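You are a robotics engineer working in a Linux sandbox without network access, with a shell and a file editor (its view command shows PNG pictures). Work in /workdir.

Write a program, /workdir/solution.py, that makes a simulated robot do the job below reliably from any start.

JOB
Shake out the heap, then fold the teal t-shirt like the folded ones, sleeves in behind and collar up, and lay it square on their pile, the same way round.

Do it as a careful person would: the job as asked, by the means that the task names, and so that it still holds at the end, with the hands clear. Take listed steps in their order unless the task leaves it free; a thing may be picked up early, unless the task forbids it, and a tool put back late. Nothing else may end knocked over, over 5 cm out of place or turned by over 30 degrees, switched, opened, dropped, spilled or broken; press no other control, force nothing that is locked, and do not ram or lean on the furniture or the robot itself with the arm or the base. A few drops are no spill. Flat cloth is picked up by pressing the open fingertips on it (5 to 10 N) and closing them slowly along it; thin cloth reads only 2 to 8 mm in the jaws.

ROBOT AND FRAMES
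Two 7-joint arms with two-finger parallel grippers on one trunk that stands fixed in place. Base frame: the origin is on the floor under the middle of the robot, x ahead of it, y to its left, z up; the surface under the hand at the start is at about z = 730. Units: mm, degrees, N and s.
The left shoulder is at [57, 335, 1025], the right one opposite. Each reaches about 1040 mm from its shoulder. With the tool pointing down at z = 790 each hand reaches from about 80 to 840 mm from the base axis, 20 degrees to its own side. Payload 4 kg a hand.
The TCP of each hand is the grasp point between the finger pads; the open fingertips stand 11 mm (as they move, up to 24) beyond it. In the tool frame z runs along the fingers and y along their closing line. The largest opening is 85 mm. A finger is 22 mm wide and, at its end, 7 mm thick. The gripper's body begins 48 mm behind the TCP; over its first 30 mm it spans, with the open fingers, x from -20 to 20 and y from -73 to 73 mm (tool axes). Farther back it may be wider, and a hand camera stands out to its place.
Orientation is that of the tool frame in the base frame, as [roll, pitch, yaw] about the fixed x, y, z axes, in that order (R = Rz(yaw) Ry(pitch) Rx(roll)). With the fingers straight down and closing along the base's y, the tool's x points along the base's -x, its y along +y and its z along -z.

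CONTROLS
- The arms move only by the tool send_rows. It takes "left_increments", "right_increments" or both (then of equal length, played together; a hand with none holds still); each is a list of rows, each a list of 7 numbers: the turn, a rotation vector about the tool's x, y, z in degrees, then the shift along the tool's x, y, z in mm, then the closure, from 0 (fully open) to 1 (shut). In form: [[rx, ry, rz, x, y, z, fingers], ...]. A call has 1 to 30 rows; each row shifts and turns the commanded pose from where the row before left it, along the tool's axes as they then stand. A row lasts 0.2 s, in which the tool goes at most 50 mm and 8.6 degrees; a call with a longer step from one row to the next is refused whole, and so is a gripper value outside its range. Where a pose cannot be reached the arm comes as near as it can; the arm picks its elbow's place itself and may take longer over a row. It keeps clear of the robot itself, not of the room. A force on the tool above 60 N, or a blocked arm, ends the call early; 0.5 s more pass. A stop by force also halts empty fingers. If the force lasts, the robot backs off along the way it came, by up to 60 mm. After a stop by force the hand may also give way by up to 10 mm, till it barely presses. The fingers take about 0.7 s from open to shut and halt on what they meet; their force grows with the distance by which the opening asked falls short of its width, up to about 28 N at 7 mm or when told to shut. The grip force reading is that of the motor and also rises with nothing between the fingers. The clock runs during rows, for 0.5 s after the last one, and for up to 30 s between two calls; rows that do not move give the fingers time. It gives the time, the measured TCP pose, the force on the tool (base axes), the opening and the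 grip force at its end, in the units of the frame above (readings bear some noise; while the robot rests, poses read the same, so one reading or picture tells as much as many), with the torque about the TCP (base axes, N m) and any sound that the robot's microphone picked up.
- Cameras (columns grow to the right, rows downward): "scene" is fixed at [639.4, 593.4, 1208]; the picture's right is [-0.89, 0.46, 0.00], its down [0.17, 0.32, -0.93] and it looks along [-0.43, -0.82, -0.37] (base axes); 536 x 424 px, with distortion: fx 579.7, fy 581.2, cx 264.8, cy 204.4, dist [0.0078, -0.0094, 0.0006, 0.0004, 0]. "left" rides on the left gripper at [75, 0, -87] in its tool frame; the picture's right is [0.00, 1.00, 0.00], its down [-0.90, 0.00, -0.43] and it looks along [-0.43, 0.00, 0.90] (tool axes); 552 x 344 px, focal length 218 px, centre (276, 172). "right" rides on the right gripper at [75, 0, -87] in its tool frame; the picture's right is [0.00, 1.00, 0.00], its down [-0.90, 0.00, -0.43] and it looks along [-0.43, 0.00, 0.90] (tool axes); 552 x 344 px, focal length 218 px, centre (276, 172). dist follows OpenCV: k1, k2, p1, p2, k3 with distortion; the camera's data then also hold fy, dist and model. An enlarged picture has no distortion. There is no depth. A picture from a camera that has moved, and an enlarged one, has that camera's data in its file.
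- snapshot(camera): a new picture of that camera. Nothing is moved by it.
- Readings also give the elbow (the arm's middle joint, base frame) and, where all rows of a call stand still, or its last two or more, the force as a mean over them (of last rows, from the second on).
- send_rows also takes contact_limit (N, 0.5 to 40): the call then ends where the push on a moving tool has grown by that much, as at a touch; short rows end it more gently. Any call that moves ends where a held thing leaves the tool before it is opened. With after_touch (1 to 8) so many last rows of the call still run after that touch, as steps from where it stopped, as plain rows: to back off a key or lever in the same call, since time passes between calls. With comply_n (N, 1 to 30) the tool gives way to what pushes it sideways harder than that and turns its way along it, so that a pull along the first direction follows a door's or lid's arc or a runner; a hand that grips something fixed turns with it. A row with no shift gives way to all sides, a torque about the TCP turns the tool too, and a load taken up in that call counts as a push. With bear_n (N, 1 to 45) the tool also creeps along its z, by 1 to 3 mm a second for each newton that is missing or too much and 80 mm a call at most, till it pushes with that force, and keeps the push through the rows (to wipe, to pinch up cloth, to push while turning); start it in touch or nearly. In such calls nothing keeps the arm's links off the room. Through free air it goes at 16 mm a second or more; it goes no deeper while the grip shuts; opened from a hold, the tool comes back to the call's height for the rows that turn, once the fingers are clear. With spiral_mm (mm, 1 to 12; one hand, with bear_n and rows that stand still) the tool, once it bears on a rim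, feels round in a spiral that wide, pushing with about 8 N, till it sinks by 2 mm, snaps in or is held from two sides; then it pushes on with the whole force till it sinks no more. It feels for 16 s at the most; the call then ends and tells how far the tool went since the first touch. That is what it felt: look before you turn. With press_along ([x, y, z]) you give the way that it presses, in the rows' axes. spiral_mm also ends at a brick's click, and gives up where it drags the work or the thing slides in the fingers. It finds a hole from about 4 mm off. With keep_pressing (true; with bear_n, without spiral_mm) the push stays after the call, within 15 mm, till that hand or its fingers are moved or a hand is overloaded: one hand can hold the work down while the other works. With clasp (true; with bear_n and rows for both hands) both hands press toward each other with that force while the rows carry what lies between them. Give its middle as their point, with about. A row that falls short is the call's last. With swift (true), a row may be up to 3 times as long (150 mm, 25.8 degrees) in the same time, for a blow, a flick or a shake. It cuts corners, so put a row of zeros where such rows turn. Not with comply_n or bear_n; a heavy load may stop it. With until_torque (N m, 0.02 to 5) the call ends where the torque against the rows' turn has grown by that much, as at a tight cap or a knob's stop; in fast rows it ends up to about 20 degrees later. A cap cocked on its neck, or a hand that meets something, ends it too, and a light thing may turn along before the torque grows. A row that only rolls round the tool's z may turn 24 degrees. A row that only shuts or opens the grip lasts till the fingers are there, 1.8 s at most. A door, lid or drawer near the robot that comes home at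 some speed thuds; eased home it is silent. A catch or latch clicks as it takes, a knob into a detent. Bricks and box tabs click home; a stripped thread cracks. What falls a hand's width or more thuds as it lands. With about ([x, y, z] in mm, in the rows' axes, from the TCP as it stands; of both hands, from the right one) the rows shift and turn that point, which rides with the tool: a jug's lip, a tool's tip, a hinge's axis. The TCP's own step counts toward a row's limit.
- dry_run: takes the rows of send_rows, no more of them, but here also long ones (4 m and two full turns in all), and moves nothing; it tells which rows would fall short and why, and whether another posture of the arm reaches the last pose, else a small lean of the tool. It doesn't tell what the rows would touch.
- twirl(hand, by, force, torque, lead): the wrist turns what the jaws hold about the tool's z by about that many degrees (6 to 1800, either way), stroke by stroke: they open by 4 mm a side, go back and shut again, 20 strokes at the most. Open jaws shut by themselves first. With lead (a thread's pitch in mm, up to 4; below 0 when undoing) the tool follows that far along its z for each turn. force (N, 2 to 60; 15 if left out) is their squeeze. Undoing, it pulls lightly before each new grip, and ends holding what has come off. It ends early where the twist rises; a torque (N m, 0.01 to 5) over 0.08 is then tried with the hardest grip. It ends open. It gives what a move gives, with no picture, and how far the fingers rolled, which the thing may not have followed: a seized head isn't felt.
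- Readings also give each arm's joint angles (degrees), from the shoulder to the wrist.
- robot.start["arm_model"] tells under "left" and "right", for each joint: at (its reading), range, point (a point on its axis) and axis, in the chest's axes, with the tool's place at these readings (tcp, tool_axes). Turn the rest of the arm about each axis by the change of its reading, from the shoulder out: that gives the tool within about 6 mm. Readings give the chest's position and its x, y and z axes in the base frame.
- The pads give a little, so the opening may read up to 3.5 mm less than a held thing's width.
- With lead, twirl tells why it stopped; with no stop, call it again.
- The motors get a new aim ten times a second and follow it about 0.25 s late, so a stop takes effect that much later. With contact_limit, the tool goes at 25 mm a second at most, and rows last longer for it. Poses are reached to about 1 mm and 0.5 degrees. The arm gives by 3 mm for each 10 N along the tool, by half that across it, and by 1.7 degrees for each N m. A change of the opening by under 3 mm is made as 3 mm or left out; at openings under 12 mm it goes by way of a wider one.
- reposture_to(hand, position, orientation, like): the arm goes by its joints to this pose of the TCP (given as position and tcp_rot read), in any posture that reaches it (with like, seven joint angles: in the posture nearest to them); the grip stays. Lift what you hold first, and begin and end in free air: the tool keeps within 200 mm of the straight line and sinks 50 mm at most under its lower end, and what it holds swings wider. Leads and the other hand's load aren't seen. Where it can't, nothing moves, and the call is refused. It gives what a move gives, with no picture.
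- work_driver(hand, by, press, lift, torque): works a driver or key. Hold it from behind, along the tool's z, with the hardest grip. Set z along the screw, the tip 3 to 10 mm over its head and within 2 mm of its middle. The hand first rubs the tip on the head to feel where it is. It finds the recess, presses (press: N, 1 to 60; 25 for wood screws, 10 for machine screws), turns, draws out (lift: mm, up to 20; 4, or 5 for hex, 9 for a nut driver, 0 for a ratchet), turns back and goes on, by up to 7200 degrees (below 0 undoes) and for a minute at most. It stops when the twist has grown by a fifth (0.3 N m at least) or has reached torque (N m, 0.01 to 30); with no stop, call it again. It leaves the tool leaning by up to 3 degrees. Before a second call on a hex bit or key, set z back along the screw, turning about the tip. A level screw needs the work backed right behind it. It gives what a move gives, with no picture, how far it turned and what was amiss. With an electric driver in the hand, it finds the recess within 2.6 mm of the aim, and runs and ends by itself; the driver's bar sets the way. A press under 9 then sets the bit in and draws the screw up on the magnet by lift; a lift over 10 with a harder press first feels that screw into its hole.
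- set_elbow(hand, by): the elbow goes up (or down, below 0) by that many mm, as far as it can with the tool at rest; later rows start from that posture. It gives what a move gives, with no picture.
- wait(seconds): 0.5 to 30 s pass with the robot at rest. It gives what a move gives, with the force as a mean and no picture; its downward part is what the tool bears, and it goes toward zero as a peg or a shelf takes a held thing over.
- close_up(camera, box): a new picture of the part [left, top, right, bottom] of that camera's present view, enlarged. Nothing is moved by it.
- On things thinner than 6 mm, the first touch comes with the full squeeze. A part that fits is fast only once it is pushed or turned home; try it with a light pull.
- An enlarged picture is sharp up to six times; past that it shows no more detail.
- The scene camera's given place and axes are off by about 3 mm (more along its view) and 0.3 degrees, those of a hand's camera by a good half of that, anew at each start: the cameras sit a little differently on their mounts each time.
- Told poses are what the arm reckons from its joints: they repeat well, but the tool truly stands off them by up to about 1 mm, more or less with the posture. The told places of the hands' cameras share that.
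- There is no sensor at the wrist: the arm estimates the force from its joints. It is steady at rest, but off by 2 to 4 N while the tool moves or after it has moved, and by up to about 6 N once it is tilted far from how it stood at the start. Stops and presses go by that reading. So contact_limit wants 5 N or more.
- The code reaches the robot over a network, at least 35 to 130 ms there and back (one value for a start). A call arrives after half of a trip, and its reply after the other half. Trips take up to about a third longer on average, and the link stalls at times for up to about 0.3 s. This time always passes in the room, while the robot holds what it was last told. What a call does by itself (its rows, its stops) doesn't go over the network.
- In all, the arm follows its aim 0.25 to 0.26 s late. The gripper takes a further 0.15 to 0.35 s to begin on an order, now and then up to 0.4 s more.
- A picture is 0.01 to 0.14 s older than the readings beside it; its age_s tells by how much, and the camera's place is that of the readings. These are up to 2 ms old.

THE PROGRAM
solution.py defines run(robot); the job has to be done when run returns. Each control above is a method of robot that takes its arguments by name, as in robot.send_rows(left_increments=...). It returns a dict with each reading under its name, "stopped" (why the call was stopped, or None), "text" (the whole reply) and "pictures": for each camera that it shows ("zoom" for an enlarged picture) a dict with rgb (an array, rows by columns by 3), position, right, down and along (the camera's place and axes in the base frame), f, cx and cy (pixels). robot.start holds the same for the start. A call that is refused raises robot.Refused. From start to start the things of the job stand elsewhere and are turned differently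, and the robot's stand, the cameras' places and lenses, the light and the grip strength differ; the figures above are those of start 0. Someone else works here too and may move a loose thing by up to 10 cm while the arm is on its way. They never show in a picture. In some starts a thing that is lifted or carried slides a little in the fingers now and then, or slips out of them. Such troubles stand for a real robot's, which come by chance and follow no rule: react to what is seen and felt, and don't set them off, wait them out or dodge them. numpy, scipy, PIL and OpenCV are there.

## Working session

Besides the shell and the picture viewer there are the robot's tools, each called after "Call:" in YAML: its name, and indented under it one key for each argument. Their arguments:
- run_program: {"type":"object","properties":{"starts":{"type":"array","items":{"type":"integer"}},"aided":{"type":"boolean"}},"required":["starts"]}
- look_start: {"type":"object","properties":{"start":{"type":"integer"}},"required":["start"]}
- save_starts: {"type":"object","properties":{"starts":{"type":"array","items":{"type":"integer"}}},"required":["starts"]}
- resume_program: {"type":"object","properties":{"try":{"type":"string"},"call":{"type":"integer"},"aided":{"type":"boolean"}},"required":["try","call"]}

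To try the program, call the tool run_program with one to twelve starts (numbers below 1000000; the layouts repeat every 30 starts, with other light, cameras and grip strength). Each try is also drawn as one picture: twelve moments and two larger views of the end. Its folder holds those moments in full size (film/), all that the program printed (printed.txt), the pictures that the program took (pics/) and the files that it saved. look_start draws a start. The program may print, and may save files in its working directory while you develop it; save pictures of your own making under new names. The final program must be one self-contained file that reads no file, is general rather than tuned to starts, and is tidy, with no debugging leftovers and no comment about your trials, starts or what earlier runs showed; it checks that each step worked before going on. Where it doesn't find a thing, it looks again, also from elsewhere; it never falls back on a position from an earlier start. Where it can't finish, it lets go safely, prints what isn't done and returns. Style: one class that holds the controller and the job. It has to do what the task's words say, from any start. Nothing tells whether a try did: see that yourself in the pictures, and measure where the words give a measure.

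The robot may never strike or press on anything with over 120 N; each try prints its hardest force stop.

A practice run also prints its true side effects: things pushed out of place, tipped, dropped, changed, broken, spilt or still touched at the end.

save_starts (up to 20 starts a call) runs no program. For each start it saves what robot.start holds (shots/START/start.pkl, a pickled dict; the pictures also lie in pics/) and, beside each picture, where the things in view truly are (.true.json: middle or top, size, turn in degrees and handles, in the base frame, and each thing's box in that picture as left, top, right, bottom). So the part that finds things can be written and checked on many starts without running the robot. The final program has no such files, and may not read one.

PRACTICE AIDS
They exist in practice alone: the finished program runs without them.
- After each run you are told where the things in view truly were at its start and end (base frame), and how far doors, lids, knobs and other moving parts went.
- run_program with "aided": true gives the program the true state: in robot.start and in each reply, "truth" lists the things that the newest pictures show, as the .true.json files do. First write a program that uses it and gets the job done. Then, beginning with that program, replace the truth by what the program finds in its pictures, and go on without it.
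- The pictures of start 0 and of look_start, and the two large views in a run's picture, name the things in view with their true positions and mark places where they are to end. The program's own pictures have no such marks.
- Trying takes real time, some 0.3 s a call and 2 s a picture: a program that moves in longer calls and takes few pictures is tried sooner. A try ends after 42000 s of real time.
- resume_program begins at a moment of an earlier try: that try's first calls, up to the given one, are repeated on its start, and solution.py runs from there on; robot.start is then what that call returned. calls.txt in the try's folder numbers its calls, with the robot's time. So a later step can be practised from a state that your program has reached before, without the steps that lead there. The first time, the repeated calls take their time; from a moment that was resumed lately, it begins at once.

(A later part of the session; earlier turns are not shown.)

```bash
cd /workdir; cat src/a_base.py; cat core.py
```

```text
"""Shakes out a heaped t-shirt, folds it and lays it on the pile of folded ones.

Lengths are in mm and angles in degrees. A hand's pose is [x, y, z, yaw, tilt x, tilt y, opening]:
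yaw is the way its camera stands out, tilt the way its fingers lean from straight down.
A place on the shirt is (sideways, toward the collar), from its middle line at the armpits.
"""
import cv2
import numpy as np
from scipy import ndimage
from scipy.spatial import cKDTree
from scipy.spatial.transform import Rotation

LEFT, RIGHT = HANDS = ("left", "right")
SHOULDER = {LEFT: np.array([57.0, 335.0, 1025.0]), RIGHT: np.array([57.0, -335.0, 1025.0])}
UPPER_ARM, FOREARM, HAND = 421.0, 314.0, 310.0
TABLE = 730.0
TOUCH = 25.0
JAW = 45.0
MAP_CORNER, MAP_SIZE, CELL = np.array([150.0, -496.0]), (422, 640), 2.0

HALF_OUTLINE = np.array([(0, -360), (230, -360), (230, 0), (279, -7), (345, 116), (174, 222),
                         (136, 250), (84, 268), (70, 282), (40, 264), (0, 258)], float)


def unit(v):
    return np.asarray(v, float) / max(np.linalg.norm(v), 1e-9)


def heading(v):
    return np.degrees(np.arctan2(v[1], v[0]))


def toward(angle):
    return np.array([np.cos(np.radians(angle)), np.sin(np.radians(angle))])


def across(v):
    return np.stack([-v[..., 1], v[..., 0]], -1)


def wrap(angle, period=360.0):
    return (angle + period / 2) % period - period / 2


class ShirtFolder:
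    def __init__(self, robot):
        self.robot = robot
        self.state = robot.start
        self.aim = {hand: self.start_pose(hand) for hand in HANDS}
        self.queue = []
        self.holding = set()
        self.pile = None
        self.grid = MAP_CORNER + CELL * np.stack(np.indices(MAP_SIZE), -1)

    # ------------------------------------------------------------------ arms

    def position(self, hand):
        return np.array(self.state[hand + "_position"], float)

    def rotation(self, hand):
        return Rotation.from_euler("xyz", self.state[hand + "_tcp_rot"], degrees=True).as_matrix()

    @staticmethod
    def outward(hand, place):
        return np.asarray(place[:2], float) - SHOULDER[hand][:2]

    def start_pose(self, hand):
        place = self.position(hand)
        roll = self.state[hand + "_joint angles"][6] * (-1 if hand == LEFT else 1)
        near = heading(self.outward(hand, place)) + roll
        return np.array([*place, near + wrap(heading(self.rotation(hand)[:, 0]) - near), 0, 0, 85])

    def lean_range(self, hand, place):
        """The least and the greatest outward lean of the fingers with which the arm reaches a place."""
        lean = np.arange(-40.0, 130.0, 0.25)
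        out = np.linalg.norm(self.outward(hand, place)) - HAND * np.sin(np.radians(lean))
        up = place[2] - SHOULDER[hand][2] + HAND * np.cos(np.radians(lean))
        span = np.hypot(out, up)
        bend = np.arccos(np.clip((FOREARM ** 2 + span ** 2 - UPPER_ARM ** 2) / (2 * FOREARM * span), -1, 1))
        wrist = np.degrees(np.arctan2(up, out) - bend) - lean + 90
        excess = np.maximum(span - 718, 0) + np.maximum(275 - span, 0) + 3 * np.maximum(wrist - 105, 0)
        best = np.flatnonzero(excess <= excess.min())
        return lean[best[0]], lean[best[-1]]

    def frame(self, hand, pose):
        out = unit(self.outward(hand, pose))
        lean = pose[4:6] @ out
        tilt = pose[4:6] + out * (np.clip(lean, *self.lean_range(hand, pose)) - lean)
        turn = Rotation.from_rotvec([tilt[1], -tilt[0], 0], degrees=True)
        return turn * Rotation.from_euler("xz", [180, pose[3]], degrees=True)

    def pose(self, hand, place=None, z=None, yaw=None, tilt=(0, 0), opening=None):
        """The hand's aimed pose with the given parts changed."""
        pose = self.aim[hand].copy()
        pose[4:6] = tilt
        for part, value in ((slice(0, 2), place), (2, z), (3, yaw), (6, opening)):
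            if value is not None:
                pose[part] = value
        return pose

    def glide(self, goals, speed=600.0, rows=1, ease=True):
        """Queues a straight move of one or both hands, which start and end together."""
        share = np.linspace(0, 1, 25)
        cost = np.full(len(share) - 1, 1e-4)
        for hand, goal in goals.items():
            way = self.aim[hand] + share[:, None] * (goal - self.aim[hand])
            frames = Rotation.concatenate([self.frame(hand, pose) for pose in way])
            cost = np.maximum(cost, np.degrees((frames[:-1].inv() * frames[1:]).magnitude()) / (20 if speed > 200 else 7))
            cost = np.maximum(cost, np.linalg.norm(np.diff(way[:, :3], axis=0), axis=1) / (speed * 0.2))
        total = np.r_[0, np.cumsum(cost)]
        steps = np.ones(max(rows, int(np.ceil(total[-1] + ease - 0.05))))
        steps[[0, -1]] = 0.5 if ease else 1.0
        for at in np.interp(np.cumsum(steps) / steps.sum() * total[-1], total, share):
            self.queue.append({hand: self.aim[hand] + at * (goals.get(hand, self.aim[hand]) - self.aim[hand]) for hand in HANDS})
        self.aim.update(goals)

    def send(self, hands=HANDS, **options):
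        """Plays the queued rows. A stop that was not asked for raises RuntimeError."""
        while self.queue:
            batch, self.queue = self.queue[:30], self.queue[30:]
            rows = {hand + "_increments": self.increments(hand, [row[hand] for row in batch]) for hand in hands}
            steps = np.concatenate(list(rows.values()))
            long = np.linalg.norm(steps[:, :3], axis=1).max() > 8.5 or np.linalg.norm(steps[:, 3:6], axis=1).max() > 49.5
            self.state = self.robot.send_rows(**rows, **options, **({"swift": True} if long else {}))
            if self.state["stopped"]:
                self.queue = []
                for hand in hands:
                    self.aim[hand] = min((row[hand] for row in batch), key=lambda pose: np.linalg.norm(pose[:3] - self.position(hand))).copy()
                    self.aim[hand][:3] = self.position(hand)
                if "contact_limit" not in options:
                    raise RuntimeError(self.state["stopped"])

    def increments(self, hand, poses):
        place, frame, rows = self.position(hand), Rotation.from_matrix(self.rotation(hand)), []
        for pose in poses:
            turn = (frame.inv() * self.frame(hand, pose)).as_rotvec(degrees=True)
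            shift = frame.inv().apply(pose[:3] - place)
            turn *= min(1, 25 / max(np.linalg.norm(turn), 1e-9))
            shift *= min(1, 148 / max(np.linalg.norm(shift), 1e-9))
            rows.append([float(v) for v in (*turn, *shift, np.clip(1 - pose[6] / 85, 0, 1))])
            place, frame = place + frame.apply(shift), frame * Rotation.from_rotvec(turn, degrees=True)
        return rows

    def level_grip(self, hand, place, closing):
        """Closing heading and tilt with which both fingertips reach the table at a place."""
        out = unit(self.outward(hand, place))
        lean = np.clip(0, *self.lean_range(hand, [*place, TABLE + 50]))
        if lean == 0:
            return closing, np.zeros(2)
        limit = max(55 - 1.5 * abs(lean), 0)
        off = np.clip(wrap(closing - heading(out) - 90, 180), -limit, limit)
        return closing + off - wrap(closing - heading(out) - 90, 180), toward(heading(out) + off) * lean / np.cos(np.radians(off))

    def pinch(self, grips, floor=TABLE):
        """Presses the open fingertips on the cloth and shuts them. grips: hand -> (place, yaw)."""
        above, down = {}, {}
        for hand, (place, yaw) in grips.items():
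            closing, tilt = self.level_grip(hand, place, yaw + 90)
            place = place - 24 * np.sin(np.radians(tilt))
            above[hand] = self.pose(hand, place, floor + 170, closing - 90, tilt, JAW)
            down[hand] = self.pose(hand, place, floor + TOUCH + 9, closing - 90, tilt, JAW)
        self.glide(above)
        self.glide(down, 250)
        self.send()
        for hand in grips:
            self.aim[hand][:3] = self.position(hand)
        for step, opening in enumerate((JAW, JAW, JAW, JAW - 9, JAW - 18, JAW - 27, 0)):
            self.glide({hand: self.pose(hand, self.aim[hand][:2] + 0.15 * (-1) ** step, tilt=down[hand][4:6], opening=opening) for hand in grips}, ease=False)
        self.send(list(grips), bear_n=8)
        for hand in grips:
            self.aim[hand][:3] = self.position(hand)
        self.holding |= set(grips)
        self.check_hold()

    def check_hold(self):
        for hand in self.holding:
            if self.state[hand + "_grip_width"] < 1.0:
                raise RuntimeError(f"the {hand} hand is empty")

    def release(self, hands=HANDS):
        """Queues opening the fingers and lifting them off the cloth."""
        hands = [hand for hand in hands if hand in self.holding]
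        self.glide({hand: self.pose(hand, tilt=self.aim[hand][4:6], opening=JAW) for hand in hands})
        self.glide({hand: self.pose(hand, z=self.aim[hand][2] + 3, tilt=self.aim[hand][4:6]) for hand in hands})
        self.glide({hand: self.pose(hand, z=self.aim[hand][2] + 110, tilt=self.aim[hand][4:6]) for hand in hands}, 400, ease=False)
        self.holding -= set(hands)

    def look_pose(self, hand):
        place = np.array([400.0, 150.0 if hand == LEFT else -150.0])
        out = self.outward(hand, place)
        return self.pose(hand, place, 1340, heading(out), 25 * unit(out), 85)

    def choose_yaws(self, stops):
        """Yaw offsets, by half turns, that suit wrists and cameras. stops: list of hand -> (place, yaw)."""
        hands = list(stops[0])

        def strain(offsets):
            worst = 0.0
            for stop in stops:
                cameras = []
                for hand, offset in zip(hands, offsets):
                    place, yaw = stop[hand]
                    cameras.append(place + 75 * toward(yaw + offset))
                    worst = max(worst, abs(yaw + offset - heading(self.outward(hand, place))), 150 + (-420 - cameras[-1][1]))
                if len(cameras) == 2:
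                    worst = max(worst, 150 + (95 - np.linalg.norm(cameras[0] - cameras[1])))
            return worst + 0.01 * sum(abs(stops[0][hand][1] + offset) for hand, offset in zip(hands, offsets))

        return dict(zip(hands, min((180.0 * (np.array(k) - 3) for k in np.ndindex(*[7] * len(hands))), key=strain)))
import time
import numpy as np
import cv2
from scipy import ndimage
from scipy.spatial.transform import Rotation as Rot

HANDS = ("left", "right")
SHOULDER = {"left": np.array([57.0, 335.0, 1025.0]), "right": np.array([57.0, -335.0, 1025.0])}
UPPER_ARM, FOREARM, HAND = 421.0, 314.0, 310.0
DOWN = np.diag([-1.0, 1.0, -1.0])
TABLE = 730.0
MAP_X, MAP_Y, CELL = (100.0, 1000.0), (-500.0, 800.0), 2.0


class Core:
    def __init__(self, robot):
        self.robot = robot
        self.state = robot.start
        self.t0 = time.time()
        self.truth = None
        self.n = 0
        self.aim = {h: self.read_pose(h) for h in HANDS}
        xs = np.arange(MAP_X[0], MAP_X[1], CELL)
        ys = np.arange(MAP_Y[0], MAP_Y[1], CELL)
        self.grid = np.stack(np.meshgrid(xs, ys, indexing="ij"), -1)

    def log(self, *a):
        r = self.state
        print(f"[{time.time()-self.t0:6.0f} c{r['clock']:6.1f}]", *a, "|", *[
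            f"{h[0]} {r[h+'_position']} F{r[h+'_wrist_force']} w{r[h+'_grip_width']} g{r[h+'_finger_force']}" for h in HANDS], r.get('stopped') or '')
        for l in r['text'].split('\n'):
            if not l.startswith(('left_', 'right_', 'chest', 'clock')) and 'allow' not in l:
                print('     !!', l)

    def note(self, r):
        for t in r.get('truth') or []:
            if 'own_corners' in t:
                self.truth = t

    # ---- arms
    def position(self, hand):
        return np.array(self.state[hand + "_position"], float)

    def rotation(self, hand):
        return Rot.from_euler("xyz", self.state[hand + "_tcp_rot"], degrees=True).as_matrix()

    @staticmethod
    def azimuth(hand, p):
        return np.degrees(np.arctan2(p[1] - SHOULDER[hand][1], p[0] - SHOULDER[hand][0]))

    def read_pose(self, hand):
        p = self.position(hand)
        x = self.rotation(hand)[:, 0]
        yaw = np.degrees(np.arctan2(x[1], x[0]))
        near = self.azimuth(hand, p) + self.state[hand + "_joint angles"][6] * (-1 if hand == "left" else 1)
        yaw += 360 * np.round((near - yaw) / 360)
        return np.array([*p, yaw, 0.0, 0.0, 0.0])

    @staticmethod
    def least_lean(hand, p):
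        r = np.hypot(*(p[:2] - SHOULDER[hand][:2]))
        lean = np.arange(0.0, 130.0, 0.25)
        out = r - HAND * np.sin(np.radians(lean))
        up = p[2] - SHOULDER[hand][2] + HAND * np.cos(np.radians(lean))
        d = np.hypot(out, up)
        bend = np.arccos(np.clip((FOREARM ** 2 + d ** 2 - UPPER_ARM ** 2) / (2 * FOREARM * d), -1, 1))
        wrist = np.degrees(np.arctan2(up, out) - bend) - lean + 90
        excess = np.maximum(d - 715, 0) + 3 * np.maximum(wrist - 105, 0)
        return lean[np.argmin(excess)]

    def frame(self, hand, pose):
        az = self.azimuth(hand, pose)
        lean = max(pose[4], self.least_lean(hand, pose[:3]))
        R = Rot.from_euler("ZXYZ"[0:1], az, degrees=True) * Rot.from_euler("XYZ", [pose[5], -lean, pose[3] - az + 180], degrees=True)
        return R.as_matrix() @ DOWN

    def pose(self, hand, p=None, yaw=None, lean=0.0, side=0.0, grip=None):
        q = self.aim[hand].copy()
        if p is not None:
            q[:3] = p
        if yaw is not None:
            q[3] = self.azimuth(hand, q) if yaw == "arm" else yaw
        q[4], q[5] = lean, side
        if grip is not None:
            q[6] = grip
        return q

    def play(self, samples, **options):
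        count = len(next(iter(samples.values())))
        for first in range(0, count, 30):
            rows = {}
            for hand, poses in samples.items():
                p, R = self.position(hand), self.rotation(hand)
                rows[hand + "_increments"] = out = []
                for q in poses[first:first + 30]:
                    S = self.frame(hand, q)
                    out.append([float(v) for v in (*Rot.from_matrix(R.T @ S).as_rotvec(degrees=True), *(R.T @ (q[:3] - p)), np.clip(q[6], 0, 1))])
                    p, R = q[:3], S
                self.aim[hand] = q.copy()
            self.state = self.robot.send_rows(**rows, **options)
            self.note(self.state)
            if self.state["stopped"]:
                for hand in samples:
                    self.aim[hand][:3] = self.position(hand)
                break
        return self.state["stopped"]

    def sample(self, paths, speed, least=1):
        legs = max(len(p) for p in paths.values())
        u = np.linspace(0, legs, 24 * legs + 1)
        dense, cost = {}, np.full(len(u) - 1, 1e-4)
        turn = min(22.0, max(7.0, speed / 30))
        for hand, path in paths.items():
            start = self.aim[hand].copy()
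            start[:3] = self.position(hand)
            keys = np.array([start] + list(path) + [path[-1]] * (legs - len(path)))
            dense[hand] = q = np.stack([np.interp(u, np.arange(legs + 1), k) for k in keys.T], 1)
            R = Rot.from_matrix([self.frame(hand, v) for v in q])
            cost = np.maximum(cost, np.degrees((R[:-1].inv() * R[1:]).magnitude()) / turn)
            cost = np.maximum(cost, np.linalg.norm(np.diff(q[:, :3], axis=0), axis=1) / (speed * 0.2))
            cost = np.maximum(cost, np.abs(np.diff(q[:, 6])) / 0.35)
        total = np.r_[0, np.cumsum(cost)]
        count = max(least, int(np.ceil(total[-1] + 1)))
        steps = np.ones(count)
        steps[[0, -1]] = 0.5
        at = np.cumsum(steps) / steps.sum() * total[-1]
        return {h: np.stack([np.interp(at, total, k) for k in q.T], 1) for h, q in dense.items()}

    def move(self, speed=500.0, least=1, options=None, tag='', **paths):
        paths = {h: p if isinstance(p, list) else [p] for h, p in paths.items()}
        options = dict(options or {})
        if speed > 225:
            options["swift"] = True
        stopped = self.play(self.sample(paths, speed, least), **options)
        self.log("move", tag)
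        return stopped

    # ---- cameras
    def picture(self, camera):
        r = self.robot.snapshot(camera=camera)
        self.note(r)
        return r["pictures"][camera]

    @staticmethod
    def project(pic, points):
        d = points - pic["position"]
        depth = np.maximum(d @ pic["along"], 1e-3)
        return np.stack([pic["cx"] + pic["f"] * (d @ pic["right"]) / depth - 0.5,
                         pic["cy"] + pic["f"] * (d @ pic["down"]) / depth - 0.5], -1).astype(np.float32)

    @staticmethod
    def teal(rgb):
        c = cv2.GaussianBlur(rgb.astype(np.float32), (0, 0), 0.7) + 6
        return (np.minimum(c[..., 1], c[..., 2] * 1.15) - c[..., 0]) / (c[..., 1] + c[..., 0])

    def on_plane(self, pic, image, z, border=0.0):
        uv = self.project(pic, np.dstack([self.grid, np.full(self.grid.shape[:2], z)]))
        return cv2.remap(image, uv, None, cv2.INTER_LINEAR, borderValue=border)

    @staticmethod
    def free_view():
        m = np.ones((344, 552), np.float32)
        side = np.array([(0, 335), (55, 272), (112, 262), (140, 240), (178, 200), (207, 200), (207, 240), (182, 300), (190, 312), (276, 305), (276, 344), (0, 344)])
        cv2.fillPoly(m, [side, side * [-1, 1] + [555, 0]], 0)
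        return m

    def silhouette(self, pics, z):
        seen = np.zeros(self.grid.shape[:2], bool)
        cloth = np.ones_like(seen)
        for pic in pics:
            ok = self.on_plane(pic, self.free_view(), z) > 0.99
            t = self.on_plane(pic, self.teal(pic["rgb"]), z) > 0.11
            rgb = pic["rgb"].astype(np.float32)
            t |= self.on_plane(pic, (rgb[..., 0] - rgb[..., 2]) / (rgb[..., 0] + rgb[..., 2] + 20), z) > 0.3
            cloth &= t | ~ok
            seen |= ok
        cloth = ndimage.binary_opening(cloth & seen, iterations=1)
        labels, n = ndimage.label(cloth)
        t = sum(self.on_plane(p, self.teal(p["rgb"]), z) > 0.11 for p in pics)
        best = 1 + np.argmax(ndimage.sum(t, labels, range(1, n + 1)))
        return ndimage.binary_fill_holes(labels == best)

    def dump(self, name, pic, mask, points=(), z=TABLE + 5):
        im = self.on_plane(pic, pic["rgb"], z)[:, :, ::-1].copy()
        cs, _ = cv2.findContours(mask.astype(np.uint8), cv2.RETR_LIST, cv2.CHAIN_APPROX_NONE)
        cv2.drawContours(im, cs, -1, (0, 255, 255), 1)
        for p in points:
            cv2.circle(im, (int((p[1] - MAP_Y[0]) / CELL), int((p[0] - MAP_X[0]) / CELL)), 4, (0, 0, 255), -1)
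        if self.truth:
            for k, p in enumerate(self.truth['own_corners'] + [self.truth['neck']]):
                cv2.circle(im, (int((p[1] - MAP_Y[0]) / CELL), int((p[0] - MAP_X[0]) / CELL)), 5, [(255, 0, 0), (255, 128, 0), (255, 0, 255), (255, 128, 255), (255, 255, 255)][k], 1)
        self.n += 1
        cv2.imwrite(f"dbg_{self.n:02d}_{name}.png", im[::-1, ::-1])
        if self.truth:
            print('   truth', name, self.truth['own_corners'], self.truth['neck'], self.truth['lies_open'])
```

```bash
cd /workdir; cat sim/robot.py
```

```text
import pickle, json, sys, os, time, numpy as np, cv2
from scipy.spatial.transform import Rotation as Rot
sys.path.insert(0,'/workdir')
from kin import Arm
from cloth import Cloth, outline
HANDS=('left','right'); TICK=0.02
class Refused(Exception): pass
PILES={int(k):v for k,v in json.load(open('/workdir/sim/piles.json')).items()}; PILES[9]=[480,520,-20]
ext=lambda w:24.5-13.5*(w/85)**2.5
BOX=np.array([[0,1,3],[0,3,2],[4,6,7],[4,7,5],[0,4,5],[0,5,1],[2,3,7],[2,7,6],[0,2,6],[0,6,4],[1,5,7],[1,7,3]])
def box(p,R,x,y,z): return np.array([[a,b,c] for a in x for b in y for c in z])@R.T+p
def limb(a,b,r):
    z=(b-a)/np.linalg.norm(b-a); x=np.cross(z,[.3,.5,.8]); x/=np.linalg.norm(x)
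    return box(a,np.stack([x,np.cross(z,x),z],1),(-r,r),(-r,r),(0,np.linalg.norm(b-a)))
def segdist(a,b,c,d):
    t=np.linspace(0,1,9)[:,None]; return np.linalg.norm((a+t*(b-a))[:,None]-(c+t*(d-c))[None],axis=2).min()
def emblem(im,u,v):
    for r,col,o in((69,(250,190,50),0),(58,(240,130,50),2),(40,(205,60,70),8),(20,(215,205,205),16)): cv2.circle(im,(u,v+o),r,col,-1)
    for k in range(-80,80,18): cv2.rectangle(im,(u+k,v-112),(u+k+9,v-90),(190,190,195),-1)
class Robot:
    Refused=Refused
    def __init__(s,n,layers=None,cloth=None,slip=0.,shove=False,heap=True,out=None):
        s.rs=rs=np.random.RandomState(n); s.n=n; s.out=out; s.layers=layers; s.slip=slip; s.shove=shove
        st=pickle.load(open(f'/workdir/shots/{n%30}/start.pkl','rb')); s.arm={h:Arm(h) for h in HANDS}
        s.q={h:np.array(st[h+'_joint angles']) for h in HANDS}; s.p={}; s.R={}
        for h in HANDS:
            s.q[h]=s.arm[h].ik(s.q[h],np.array(st[h+'_position']),Rot.from_euler('xyz',st[h+'_tcp_rot'],degrees=True).as_matrix())[0]
            s.p[h],s.R[h]=s.arm[h].fk(s.q[h])[:2]
        s.w={h:85. for h in HANDS}; s.g={h:0. for h in HANDS}; s.hold={h:None for h in HANDS}; s.push={h:0. for h in HANDS}; s.tried={h:False for h in HANDS}
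        s.t=0; s.awake=0; s.quiet=0; s.warn=[]; s.film=[]; s.calls=0
        s.c=c=Cloth(**(cloth or {})); s.pile=np.array(PILES[n%30],float); c.set_pile(s.pile[:2],s.pile[2])
        s.tex=[np.full((800,800,3),(46,88,88),np.uint8) for _ in range(2)]; emblem(s.tex[0],400,400+35)
        s.ptex=np.zeros((400,400,3),np.uint8); o=np.array([(0,-179),(136,-179),(136,143),(84,161),(70,173),(40,156),(0,150)])
        cv2.fillPoly(s.ptex,[np.vstack([o,o[::-1]*[-1,1]])+200],(78,50,112)); emblem(s.ptex,200,200-65)
        s.cast={h:np.array([1+rs.uniform(-.08,.2),1,1+rs.uniform(-.15,.08)])*rs.uniform(.8,1.2) for h in HANDS}
        s.err={h:(rs.randn(3)*1.0,Rot.from_rotvec(rs.randn(3)*0.1,degrees=True).as_matrix()) for h in HANDS}
        if heap: s.make_heap()
        s.start=s.reply(); s.start['arm_model']=st['arm_model']; s.start['pictures']={}
    def make_heap(s):
        c=s.c; rs=s.rs; f=f'/workdir/sim/heaps/{s.n%24}.npy'
        if not os.path.exists(f):
            r=np.random.RandomState(s.n%24); R=Rot.from_euler('xz',[180*r.randint(2),r.uniform(0,360)],degrees=True)
            k=r.randint(len(c.uv)); c.set(R.apply(np.c_[c.uv-c.uv[k],np.zeros(len(c.uv))])+[500,0,1600]); c.set_pile([5000,0],0); c.pin([k])
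            for _ in range(150): c.advance(24,c.x[[k]])
            ph=r.uniform(0,6)
            for t in np.linspace(0,1,130): c.advance(24,np.array([[500+90*t*np.cos(ph+9*t),90*t*np.sin(ph+9*t),1600-770*t]]))
            c.pin([])
            for _ in range(80): c.advance(24)
            os.makedirs(os.path.dirname(f),exist_ok=True); np.save(f,c.x); c.set_pile(s.pile[:2],s.pile[2])
        x=np.load(f); x[:,:2]-=x[:,:2].mean(0); x=Rot.from_euler('z',rs.uniform(0,6.3)).apply(x)+[440,10,0]; c.set(x); s.quiet=99
    def lay_flat(s,centre,angle,face_up):
        c=s.c; a=np.radians(angle); v=np.array([np.cos(a),np.sin(a)]); u=np.array([v[1],-v[0]])*(1 if face_up else -1)
        c.set(np.c_[centre+c.uv[:,:1]*u+c.uv[:,1:]*v,np.full(len(c.uv),732.)])
    def where(s,uv):
        c=s.c; k=np.argsort(np.linalg.norm(c.uv-uv,axis=1))[:4]; A=np.c_[c.uv[k]-uv,np.ones(4)]
        return np.linalg.lstsq(A,c.x[k],rcond=None)[0][2]
    def hits(s,p):
        c=s.c; x=c.x; a,b,d=(x[c.T[:,i],:2]-p[:2] for i in range(3)); cr=lambda u,v:u[:,0]*v[:,1]-u[:,1]*v[:,0]
        w=np.stack([cr(b,d),cr(d,a),cr(a,b)],1); w/=w.sum(1,keepdims=True)+1e-9; k=np.where((w>=0).all(1))[0]
        z=(x[c.T[k],2]*w[k]).sum(1); uv=(c.uv[c.T[k]]*w[k][...,None]).sum(1); o=np.argsort(-z); return z[o],uv[o]
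    def ground(s,p):
        a=np.radians(s.pile[2]); d=p[:2]-s.pile[:2]
        return 768. if abs(d@[np.cos(a),np.sin(a)])<176 and abs(d@[-np.sin(a),np.cos(a)])<139 else 730.
    def tips(s,h,p,R): return [p+R@[0,k*(s.w[h]/2+3.5),ext(s.w[h])] for k in(-1,1)]
    def depth(s,h,p,R):
        if p[2]>850: return -99.
        if s.hold[h]: return max(s.ground(t)+s.hold[h]['floor']-t[2] for t in s.tips(h,p,R))
        return max(s.ground(t)+min(16,2.2*(s.hits(t)[0]<t[2]+60).sum())-t[2] for t in s.tips(h,p,R))
    def repin(s): s.c.pin(np.concatenate([g['idx'] for g in s.hold.values() if g]+[np.zeros(0,int)]))
    def grab(s,h):
        c=s.c; p,R,w=s.p[h],s.R[h],s.w[h]; tips=s.tips(h,p,R); m=(tips[0]+tips[1])/2; s.tried[h]=True
        if s.push[h]<1.0 and m[2]<s.ground(m)+25: s.note(f'{h} closes without pressing')
        if abs(tips[0][2]-tips[1][2])>4: s.note(f'{h} tips not level {tips[0][2]-tips[1][2]:.0f}')
        y=R[:,1]*[1,1,0]; y/=np.linalg.norm(y); F=np.stack([np.cross(y,[0,0,1]),y,[0,0,1]],1); L=(c.x-m)@F
        ok=(np.abs(L[:,0])<14)&(np.abs(L[:,1])<w/2+8)&(L[:,2]<70)&(L[:,2]>(-22 if s.push[h]>=1 else 0))
        if s.layers:
            uv=np.vstack([s.hits(t)[1][:s.layers] for t in(m,*tips)])
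            ok&=np.linalg.norm(c.uv[:,None]-uv[None],axis=2).min(1)<w/2+22 if len(uv) else False
        if not any(len(s.hits(t)[0]) for t in (m*.3+tips[0]*.7,m*.3+tips[1]*.7,*tips)): ok[:]=False
        for g in s.hold.values():
            if g: ok[g['idx']]=False
        idx=np.where(ok)[0]
        if len(idx):
            n=max(1,len(s.hits(m)[0])); s.hold[h]=dict(idx=idx,L=L[idx],F=R.T@F,w0=w,end=min(4+1.5*n,14.),floor=min(2.2*n,9),base=s.ground(m)-m[2]+2); s.repin()
            if s.out: print(f'      ({h} took uv',sorted({tuple(int(a) for a in (v/40).round()*40) for v in c.uv[idx]})[:6],')')
    def targets(s):
        out=[]
        for h,g in s.hold.items():
            if not g: continue
            L=g['L'].copy(); half=g['w0']/2+4; t=np.clip((g['w0']-s.w[h])/(g['w0']-g['end']),0,1); k=1-t*(1-6.5/half)
            a=np.abs(L[:,1]); y=np.sign(L[:,1])*(np.minimum(a,half)*k+np.maximum(a-half,0)); up=np.maximum(half-a,0)*np.sqrt(1-k*k)*.85
            hgt=L[:,2]-g['base']; L[:,1]=y+np.sign(L[:,1])*t*np.minimum(hgt,20)*.35; L[:,2]+=up-t*np.maximum(hgt-14,0)*.4
            p,R=s.p[h],s.R[h]; out.append(p+R[:,2]*ext(s.w[h])+L@(R@g['F']).T)
        return np.vstack(out) if out else None
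    def tick(s,goal):
        c=s.c; k=0; x=c.x; lo,hi=x.min(0)-60,x.max(0)+60
        for h in HANDS:
            if h in goal:
                p,R=goal[h]; s.p[h]=s.p[h]+(p-s.p[h])*.2; s.R[h]=R
            want=85*(1-s.g[h]); g=s.hold[h]; want=max(want,g['end'] if g else 0); d=np.clip(want-s.w[h],-120*TICK,120*TICK)
            if d<-.05 and not g and not s.tried[h] and s.p[h][2]<s.ground(s.p[h])+50 and s.depth(h,s.p[h],s.R[h])>-4: s.grab(h)
            if d>.05 or s.p[h][2]>830: s.tried[h]=False
            s.w[h]+=d
            if g and d>0 and s.w[h]>g['end']+(7 if s.push[h]<1 else g['w0']-g['end']-2): s.hold[h]=None; s.repin(); s.quiet=0
            if g and s.slip and s.p[h][2]>900 and s.rs.rand()<s.slip*TICK: s.hold[h]=None; s.repin(); s.quiet=0; s.tried[h]=True; s.lost=True; s.note(h+' SLIP')
            if (s.p[h]>lo-[80,80,300]).all() and (s.p[h]<hi+[80,80,0]).all():
                z=s.R[h][:,2]; c.CA[k,:3]=s.p[h]-z*75-c.Z0; c.CB[k,:3]=-z*220; c.CR[k]=40; k+=1
        c.N[5]=k
        if any(s.hold.values()): s.quiet=0
        if s.quiet<25:
            v=c.advance(27,s.targets()); s.awake+=TICK
            s.quiet=s.quiet+1 if v<40 or np.abs(c.x-x).mean()<0.04 else s.quiet+0.15
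        s.t+=TICK
        if s.out and s.quiet<25 and int(s.t/TICK)%30==0: s.frame()
    def note(s,m):
        m=f'{s.t:.0f}s {m}'; s.warn.append(m)
        if s.out: print('   !!',m)
    def force(s,h):
        f=s.c.force(s.hold[h]['idx'])*.6 if s.hold[h] else np.zeros(3); return f+[0,0,s.push[h]]
    def reply(s,stopped=None):
        r=dict(stopped=stopped,text='clock',clock=round(s.t,1),pictures={})
        for h,a in s.arm.items():
            P=a.fk(s.q[h])[2]; r[h+'_position']=s.p[h].round(1).tolist(); r[h+'_tcp_rot']=Rot.from_matrix(s.R[h]).as_euler('xyz',degrees=True).round(1).tolist()
            r[h+'_wrist_force']=(s.force(h)+s.rs.randn(3)*1.2).round(1).tolist(); r[h+'_grip_width']=round(s.w[h],1); r[h+'_finger_force']=20. if s.hold[h] else 0.
            r[h+'_joint angles']=s.q[h].round(1).tolist(); r[h+'_elbow']=P[3].round(1).tolist()
        return r
    def check(s,seen):
        body={}
        def say(key,m):
            if key not in seen: seen.add(key); s.note(m)
        for h in HANDS:
            p,R,P,_=s.arm[h].fk(s.q[h]); z=R[:,2]; cam=p+R@[75,0,-95]
            body[h]=[(P[1],P[3],48,'upper'),(P[3],P[5],48,'fore'),(P[5],p-z*110,45,'wrist'),(p-z*70+R[:,1]*35,p-z*70-R[:,1]*35,28,'grip'),(p-z*50,p+z*15,14+s.w[h]/2,'finger'),(cam+R[:,1]*35,cam-R[:,1]*35,22,'cam')]
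            for a,b,r,name in body[h]:
                if min(a[1],b[1])-r<-495 or max(a[0],b[0])+r>1000: say(h+'wall',f'{h} {name} WALL {a.round()} {b.round()}')
                if name!='finger' and min(a[2]-s.ground(a),b[2]-s.ground(b))-r<0: say(h+'table',f'{h} {name} TABLE {a.round()} {b.round()}')
                if segdist(a,b,np.array([570,-115,1800.]),np.array([570,300,1800.]))<r+30: say(h+'lamp',f'{h} {name} LAMP')
            for a,b,r,name in body[h][2:]:
                if segdist(a,b,P[1]*[1,1,0]+[0,0,760],P[1])<r+52 or segdist(a,b,np.array([40,0,760.]),np.array([40,0,1800.]))<r+30: say(h+'base',f'{h} {name} BASE')
        for a,b,r,n1 in body['left']:
            for c,d,q,n2 in body['right']:
                if np.linalg.norm(a+b-c-d)<900 and segdist(a,b,c,d)<r+q+10: say('self',f'SELF left {n1} right {n2} {segdist(a,b,c,d)-r-q:.0f} at {s.p["left"].round()} {s.p["right"].round()}')
    def send_rows(s,left_increments=None,right_increments=None,swift=False,bear_n=None,contact_limit=None,**other):
        assert not other and not(swift and bear_n),other
        rows={h:r for h,r in(('left',left_increments),('right',right_increments)) if r}; n={len(r) for r in rows.values()}; assert len(n)==1; n=n.pop(); assert n<=30
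        m=3 if swift else 1
        for r in sum(rows.values(),[]):
            if np.linalg.norm(r[3:6])>50*m or np.linalg.norm(r[:3])>(24 if np.hypot(r[0],r[1])<.01 and not swift else 8.6*m) or not 0<=r[6]<=1: raise Refused(str(r))
        s.calls+=1
        if s.shove and s.rs.rand()<.15 and not any(s.hold.values()) and s.t<20:
            s.shove=False; d=s.rs.uniform(-70,70,2); s.c.set(s.c.x+[*d,0]); s.note(f'SHOVE {d.round()}')
        cmd={h:(s.p[h].copy(),s.R[h].copy()) for h in rows}; creep={h:0. for h in rows}; seen=set(); stopped=None; s.lost=False
        f0={h:s.force(h) for h in rows}; goal={}; late={h:[s.g[h]]*12 for h in rows}
        for i in range(n+1):
            nxt={}; ticks=10 if i<n else 32
            for h in rows:
                p,R=cmd[h]; r=rows[h][i] if i<n else [0]*6+[rows[h][-1][6] if not stopped else late[h][-1]]
                pt,Rt=p+R@r[3:6],R@Rot.from_rotvec(r[:3],degrees=True).as_matrix(); q0=s.q[h]
                s.q[h],e,er,P=s.arm[h].ik(q0,pt,Rt,14); nxt[h]=(pt,Rt,r)
                if e>3 or er>1.5:
                    if h+'short' not in seen: seen.add(h+'short'); s.note(f'{h} SHORT {e:.0f} {er:.0f} at {pt.round()} q {s.q[h].round()}')
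                    pt,Rt=s.arm[h].fk(s.q[h])[:2]
                nxt[h]+=(pt,Rt); ticks=max(ticks,int(np.abs(s.q[h]-q0).max()/(130 if swift else 70)/TICK))
                if contact_limit: ticks=max(ticks,int(np.linalg.norm(r[3:6])/25/TICK))
            s.check(seen); a0={h:goal.get(h,(s.p[h],s.R[h])) if i==0 else last[h] for h in rows}; last={h:nxt[h][3:] for h in rows}
            rv={h:Rot.from_matrix(a0[h][1].T@last[h][1]).as_rotvec() for h in rows}
            for k in range(ticks):
                u=(k+1)/ticks
                for h in rows:
                    R=a0[h][1]@cv2.Rodrigues(rv[h]*u)[0]; p=a0[h][0]+(last[h][0]-a0[h][0])*u+R[:,2]*creep[h]; d=s.depth(h,p,R)
                    s.push[h]=max(0,d*3.3); goal[h]=(p+[0,0,max(d,0)],R)
                    if bear_n: creep[h]=min(80,creep[h]+(bear_n-s.push[h])*2*TICK)
                    late[h].append(nxt[h][2][6]); s.g[h]=late[h].pop(0)
                s.tick(goal)
                if not stopped:
                    if s.lost: stopped='what was held has left the hand'
                    elif max(s.push.values())>60: stopped='force'; s.note(f'FORCE {s.push}')
                    elif contact_limit and k%3==0 and any(np.linalg.norm(s.force(h)-f0[h])>contact_limit for h in rows): stopped='contact'
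                    if stopped: break
            if max(s.push.values())>25 and 'push' not in seen: seen.add('push'); s.note(f'push {s.push}')
            if stopped:
                for h in rows: s.q[h]=s.arm[h].ik(s.q[h],*goal[h],8)[0]
                for _ in range(30): s.tick(goal)
                break
            cmd={h:nxt[h][:2] for h in rows}
        for h in rows:
            s.p[h]=goal[h][0]; s.push[h]=min(s.push[h],10)
        return s.reply(stopped)
    def wait(s,seconds):
        for _ in range(int(seconds/TICK)): s.tick({})
        return s.reply()
    def set_elbow(s,hand,by):
        a=s.arm[hand]; q=s.q[hand]; z0=a.fk(q)[2][3,2]
        for _ in range(120):
            p,R,P,J=a.jac(q); nl=np.linalg.svd(J)[2][-1]; dz=a.fk(q+nl)[2][3,2]-P[3,2]
            if abs(dz)<.1 or abs(P[3,2]-z0)>abs(by): break
            q=a.ik(q+nl*np.sign(dz*by),s.p[hand],s.R[hand],4)[0]
        s.q[hand]=q; return s.wait(1.5)
    def scene(s,skip=None):
        c=s.c; V=[c.x]; col=[]; a=np.radians(s.pile[2])
        def add(v,k): V.append(v); col.append(k)
        for h in HANDS:
            p,R,P,_=s.arm[h].fk(s.q[h]); p,R=s.p[h],s.R[h]; w=s.w[h]/2; e=ext(s.w[h])
            for k in(-1,1):
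                add(box(p,R,(-11,11),(k*w,k*(w+7)),(e-40,e)),(30,30,30)); add(box(p,R,(-16,16),(k*(w+2),k*(w+30)),(-70,e-40)),(25,25,25))
            if h!=skip: add(box(p,R,(-35,35),(-40,40),(-140,-50)),(25,25,25)); add(box(p,R,(50,95),(-45,45),(-115,-88)),(190,190,190)); add(limb(p-R[:,2]*140,P[5],38),(170,170,170))
            add(limb(P[5],P[3],38),(170,170,170)); add(limb(P[3],P[1],40),(170,170,170)); add(limb(P[1]*[1,1,0]+[0,0,750],P[1],42),(170,170,170))
        add(box(np.zeros(3),np.eye(3),(-50,180),(-480,480),(725,755)),(30,28,28))
        T=np.vstack([c.T]+[BOX+len(c.uv)+8*i for i in range(len(col))])
        return np.vstack(V),T,np.array(col,float)
    def render(s,cam,w,h,skip=None):
        c=s.c; V,T,col=s.scene(skip); I,B,Z=c.raster(V,T,cam,w,h); f4=lambda v:np.asarray(v,'f4')
        ray=f4(cam['along'])+f4((np.arange(w)+.5-cam['cx'])/cam['f'])[None,:,None]*f4(cam['right'])+f4((np.arange(h)+.5-cam['cy'])/cam['f'])[:,None,None]*f4(cam['down'])
        def plane(z):
            t=(z-cam['position'][2])/np.minimum(ray[...,2],-1e-3); return f4(cam['position'][0]+t*ray[...,0]),f4(cam['position'][1]+t*ray[...,1]),t
        x,y,far=plane(730); im=np.empty((h,w,3),'f4'); im[:]=(150,147,143); im*=(1.05+(y-300)/4000).clip(.7,1.2)[...,None]
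        im[(x>1003)|(y<-495)]=(135,128,115); im[(x<1003)&(y>800)]=(55,85,65); a=np.radians(s.pile[2])
        for z in(740,749,758,766):
            x,y,t=plane(z); x-=s.pile[0]; y-=s.pile[1]
            g=cv2.remap(s.ptex,f4(200-x*np.sin(a)+y*np.cos(a)),f4(200+x*np.cos(a)+y*np.sin(a)-(14 if z<750 else 0)),cv2.INTER_NEAREST); m=g[...,2]>0
            im[m]=g[m] if z>750 else(40,40,42); far=np.where(m,t,far)
        nt=len(c.T); vis=(I>=0)&(Z*(far+3)>1); m=vis&(I<nt); k=c.T[I[m]]; b=B[m][...,None]; c.f['normals']()
        n=(c.NR[k,:3]*b).sum(1); uv=((c.uv[k]*b).sum(1)+400).astype(int); x=c.x; fn=np.cross(x[c.T[:,1]]-x[c.T[:,0]],x[c.T[:,2]]-x[c.T[:,0]])
        front=(fn[I[m]]*ray[m]).sum(1)<0
        im[m]=np.where(front[:,None],s.tex[0][uv[:,1],uv[:,0]],s.tex[1][uv[:,1],uv[:,0]])*(0.5+0.55*np.abs(n@[.25,.35,.9]))[:,None]
        m2=vis&~m; im[m2]=col[(I[m2]-nt)//12]*(0.8+0.04*((I[m2]-nt)%12//2))[:,None]
        d=f4(np.minimum(np.where(m,1/(Z+1e-9),far),3000)); im*=(1-np.clip((d-cv2.GaussianBlur(d,(0,0),w/250))/14,0,.4))[...,None]
        return im
    def camera(s,h):
        p,R=s.p[h],s.R[h]; return dict(position=p+R@[75,0,-87],right=R[:,1].copy(),down=R@[-.9028,0,-.43],along=R@[-.43,0,.9028],f=217.5,cx=276.,cy=172.)
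    def shoot(s,h,cam,over):
        dp,dR=s.err[h]; true=dict(position=cam['position']+dp,**{k:dR@cam[k] for k in('right','down','along')},**{k:cam[k]*over for k in('f','cx','cy')})
        im=cv2.resize(s.render(true,552*over,344*over,h),(552,344),interpolation=cv2.INTER_AREA); im=cv2.GaussianBlur(im,(0,0),.5)
        cam['rgb']=(im*s.cast[h]+s.rs.randn(344,552,1)*2).clip(0,255).astype('u1'); s.wait(.12); return cam
    def snapshot(s,camera): return dict(pictures={camera:s.shoot(camera,s.camera(camera),2)})
    def close_up(s,camera,box):
        cam=s.camera(camera); k=min(552/(box[2]-box[0]),344/(box[3]-box[1])); cam.update(f=cam['f']*k,cx=(276-box[0])*k,cy=(172-box[1])*k)
        return dict(pictures={'zoom':s.shoot(camera,cam,1)})
    def view(s,pos,at,f,w,h):
        a=np.array(at,float)-pos; a/=np.linalg.norm(a); r=np.cross(a,[0.02,0,1]); r/=np.linalg.norm(r)
        return (s.render(dict(position=np.array(pos,float),along=a,right=r,down=np.cross(a,r),f=f,cx=w/2,cy=h/2),w,h)*1.3).clip(0,255).astype('u1')[:,:,::-1].copy()
    def frame(s):
        im=s.view([1900,-700,1700],[480,70,960],380,240,210); cv2.putText(im,f'{s.t:.1f}',(2,12),0,.4,(0,255,255),1); s.film.append(im)
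    def judge(s):
        c=s.c; x=c.x; a=np.radians(s.pile[2]); U=np.array([[np.cos(a),np.sin(a)],[-np.sin(a),np.cos(a)]]); L=(x[:,:2]-s.pile[:2])@U.T
        lo,hi=L.min(0),L.max(0); neck=(s.where([0,240])[:2]-s.pile[:2])@U.T; edges=np.array([lo[0]+179,hi[0]-173,lo[1]+136,hi[1]-136])
        z,uv=s.hits(s.where([0,35])); c.f['normals'](); front=(np.abs(c.uv[:,0])<110)&(c.uv[:,1]>-30); up=c.NR[front,2].mean()
        top=np.mean([np.linalg.norm(s.hits(x[k]+1e-3)[1][:1]-c.uv[k])<15 for k in np.where(front&(np.arange(len(x))>=c.nb))[0]])
        m=np.zeros((600,600),'u1')
        for t in c.T: cv2.fillConvexPoly(m,(L[t]+300).astype('i4'),1)
        side=lambda k:np.array([np.where(r)[0][[0,-1]] for r in k if r.any()] or [[0,0]])
        e=side(m[int(lo[1])+330:int(hi[1])+270])[:,0]; f=side(m.T[int(lo[0])+325:int(hi[0])+255]); wob=max(np.ptp(e),*np.ptp(f,axis=0))
        ok=np.abs(edges).max()<22 and abs(edges[1]-edges[0])<22 and abs(edges[3]-edges[2])<22 and abs(neck[1])<20 and neck[0]>100 and up>.9 and top>.97 and wob<=20 and not any(s.hold.values())
        return dict(ok=bool(ok),edges=edges.round().tolist(),neck=neck.round().tolist(),up=round(float(up),2),top=round(float(top),2),wob=int(wob),zmax=int(x[:,2].max()),t=int(s.t),awake=int(s.awake),calls=s.calls)
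    def save_film(s,name,first=0,last=None,cols=8,step=1):
        f=s.film[first:last:step]; f=f+[f[0]*0]*(-len(f)%cols); cv2.imwrite(name,np.vstack([np.hstack(f[i:i+cols]) for i in range(0,len(f),cols)]))
if __name__=='__main__':
    for n in range(int(sys.argv[1]),24,2): Robot(n)
```

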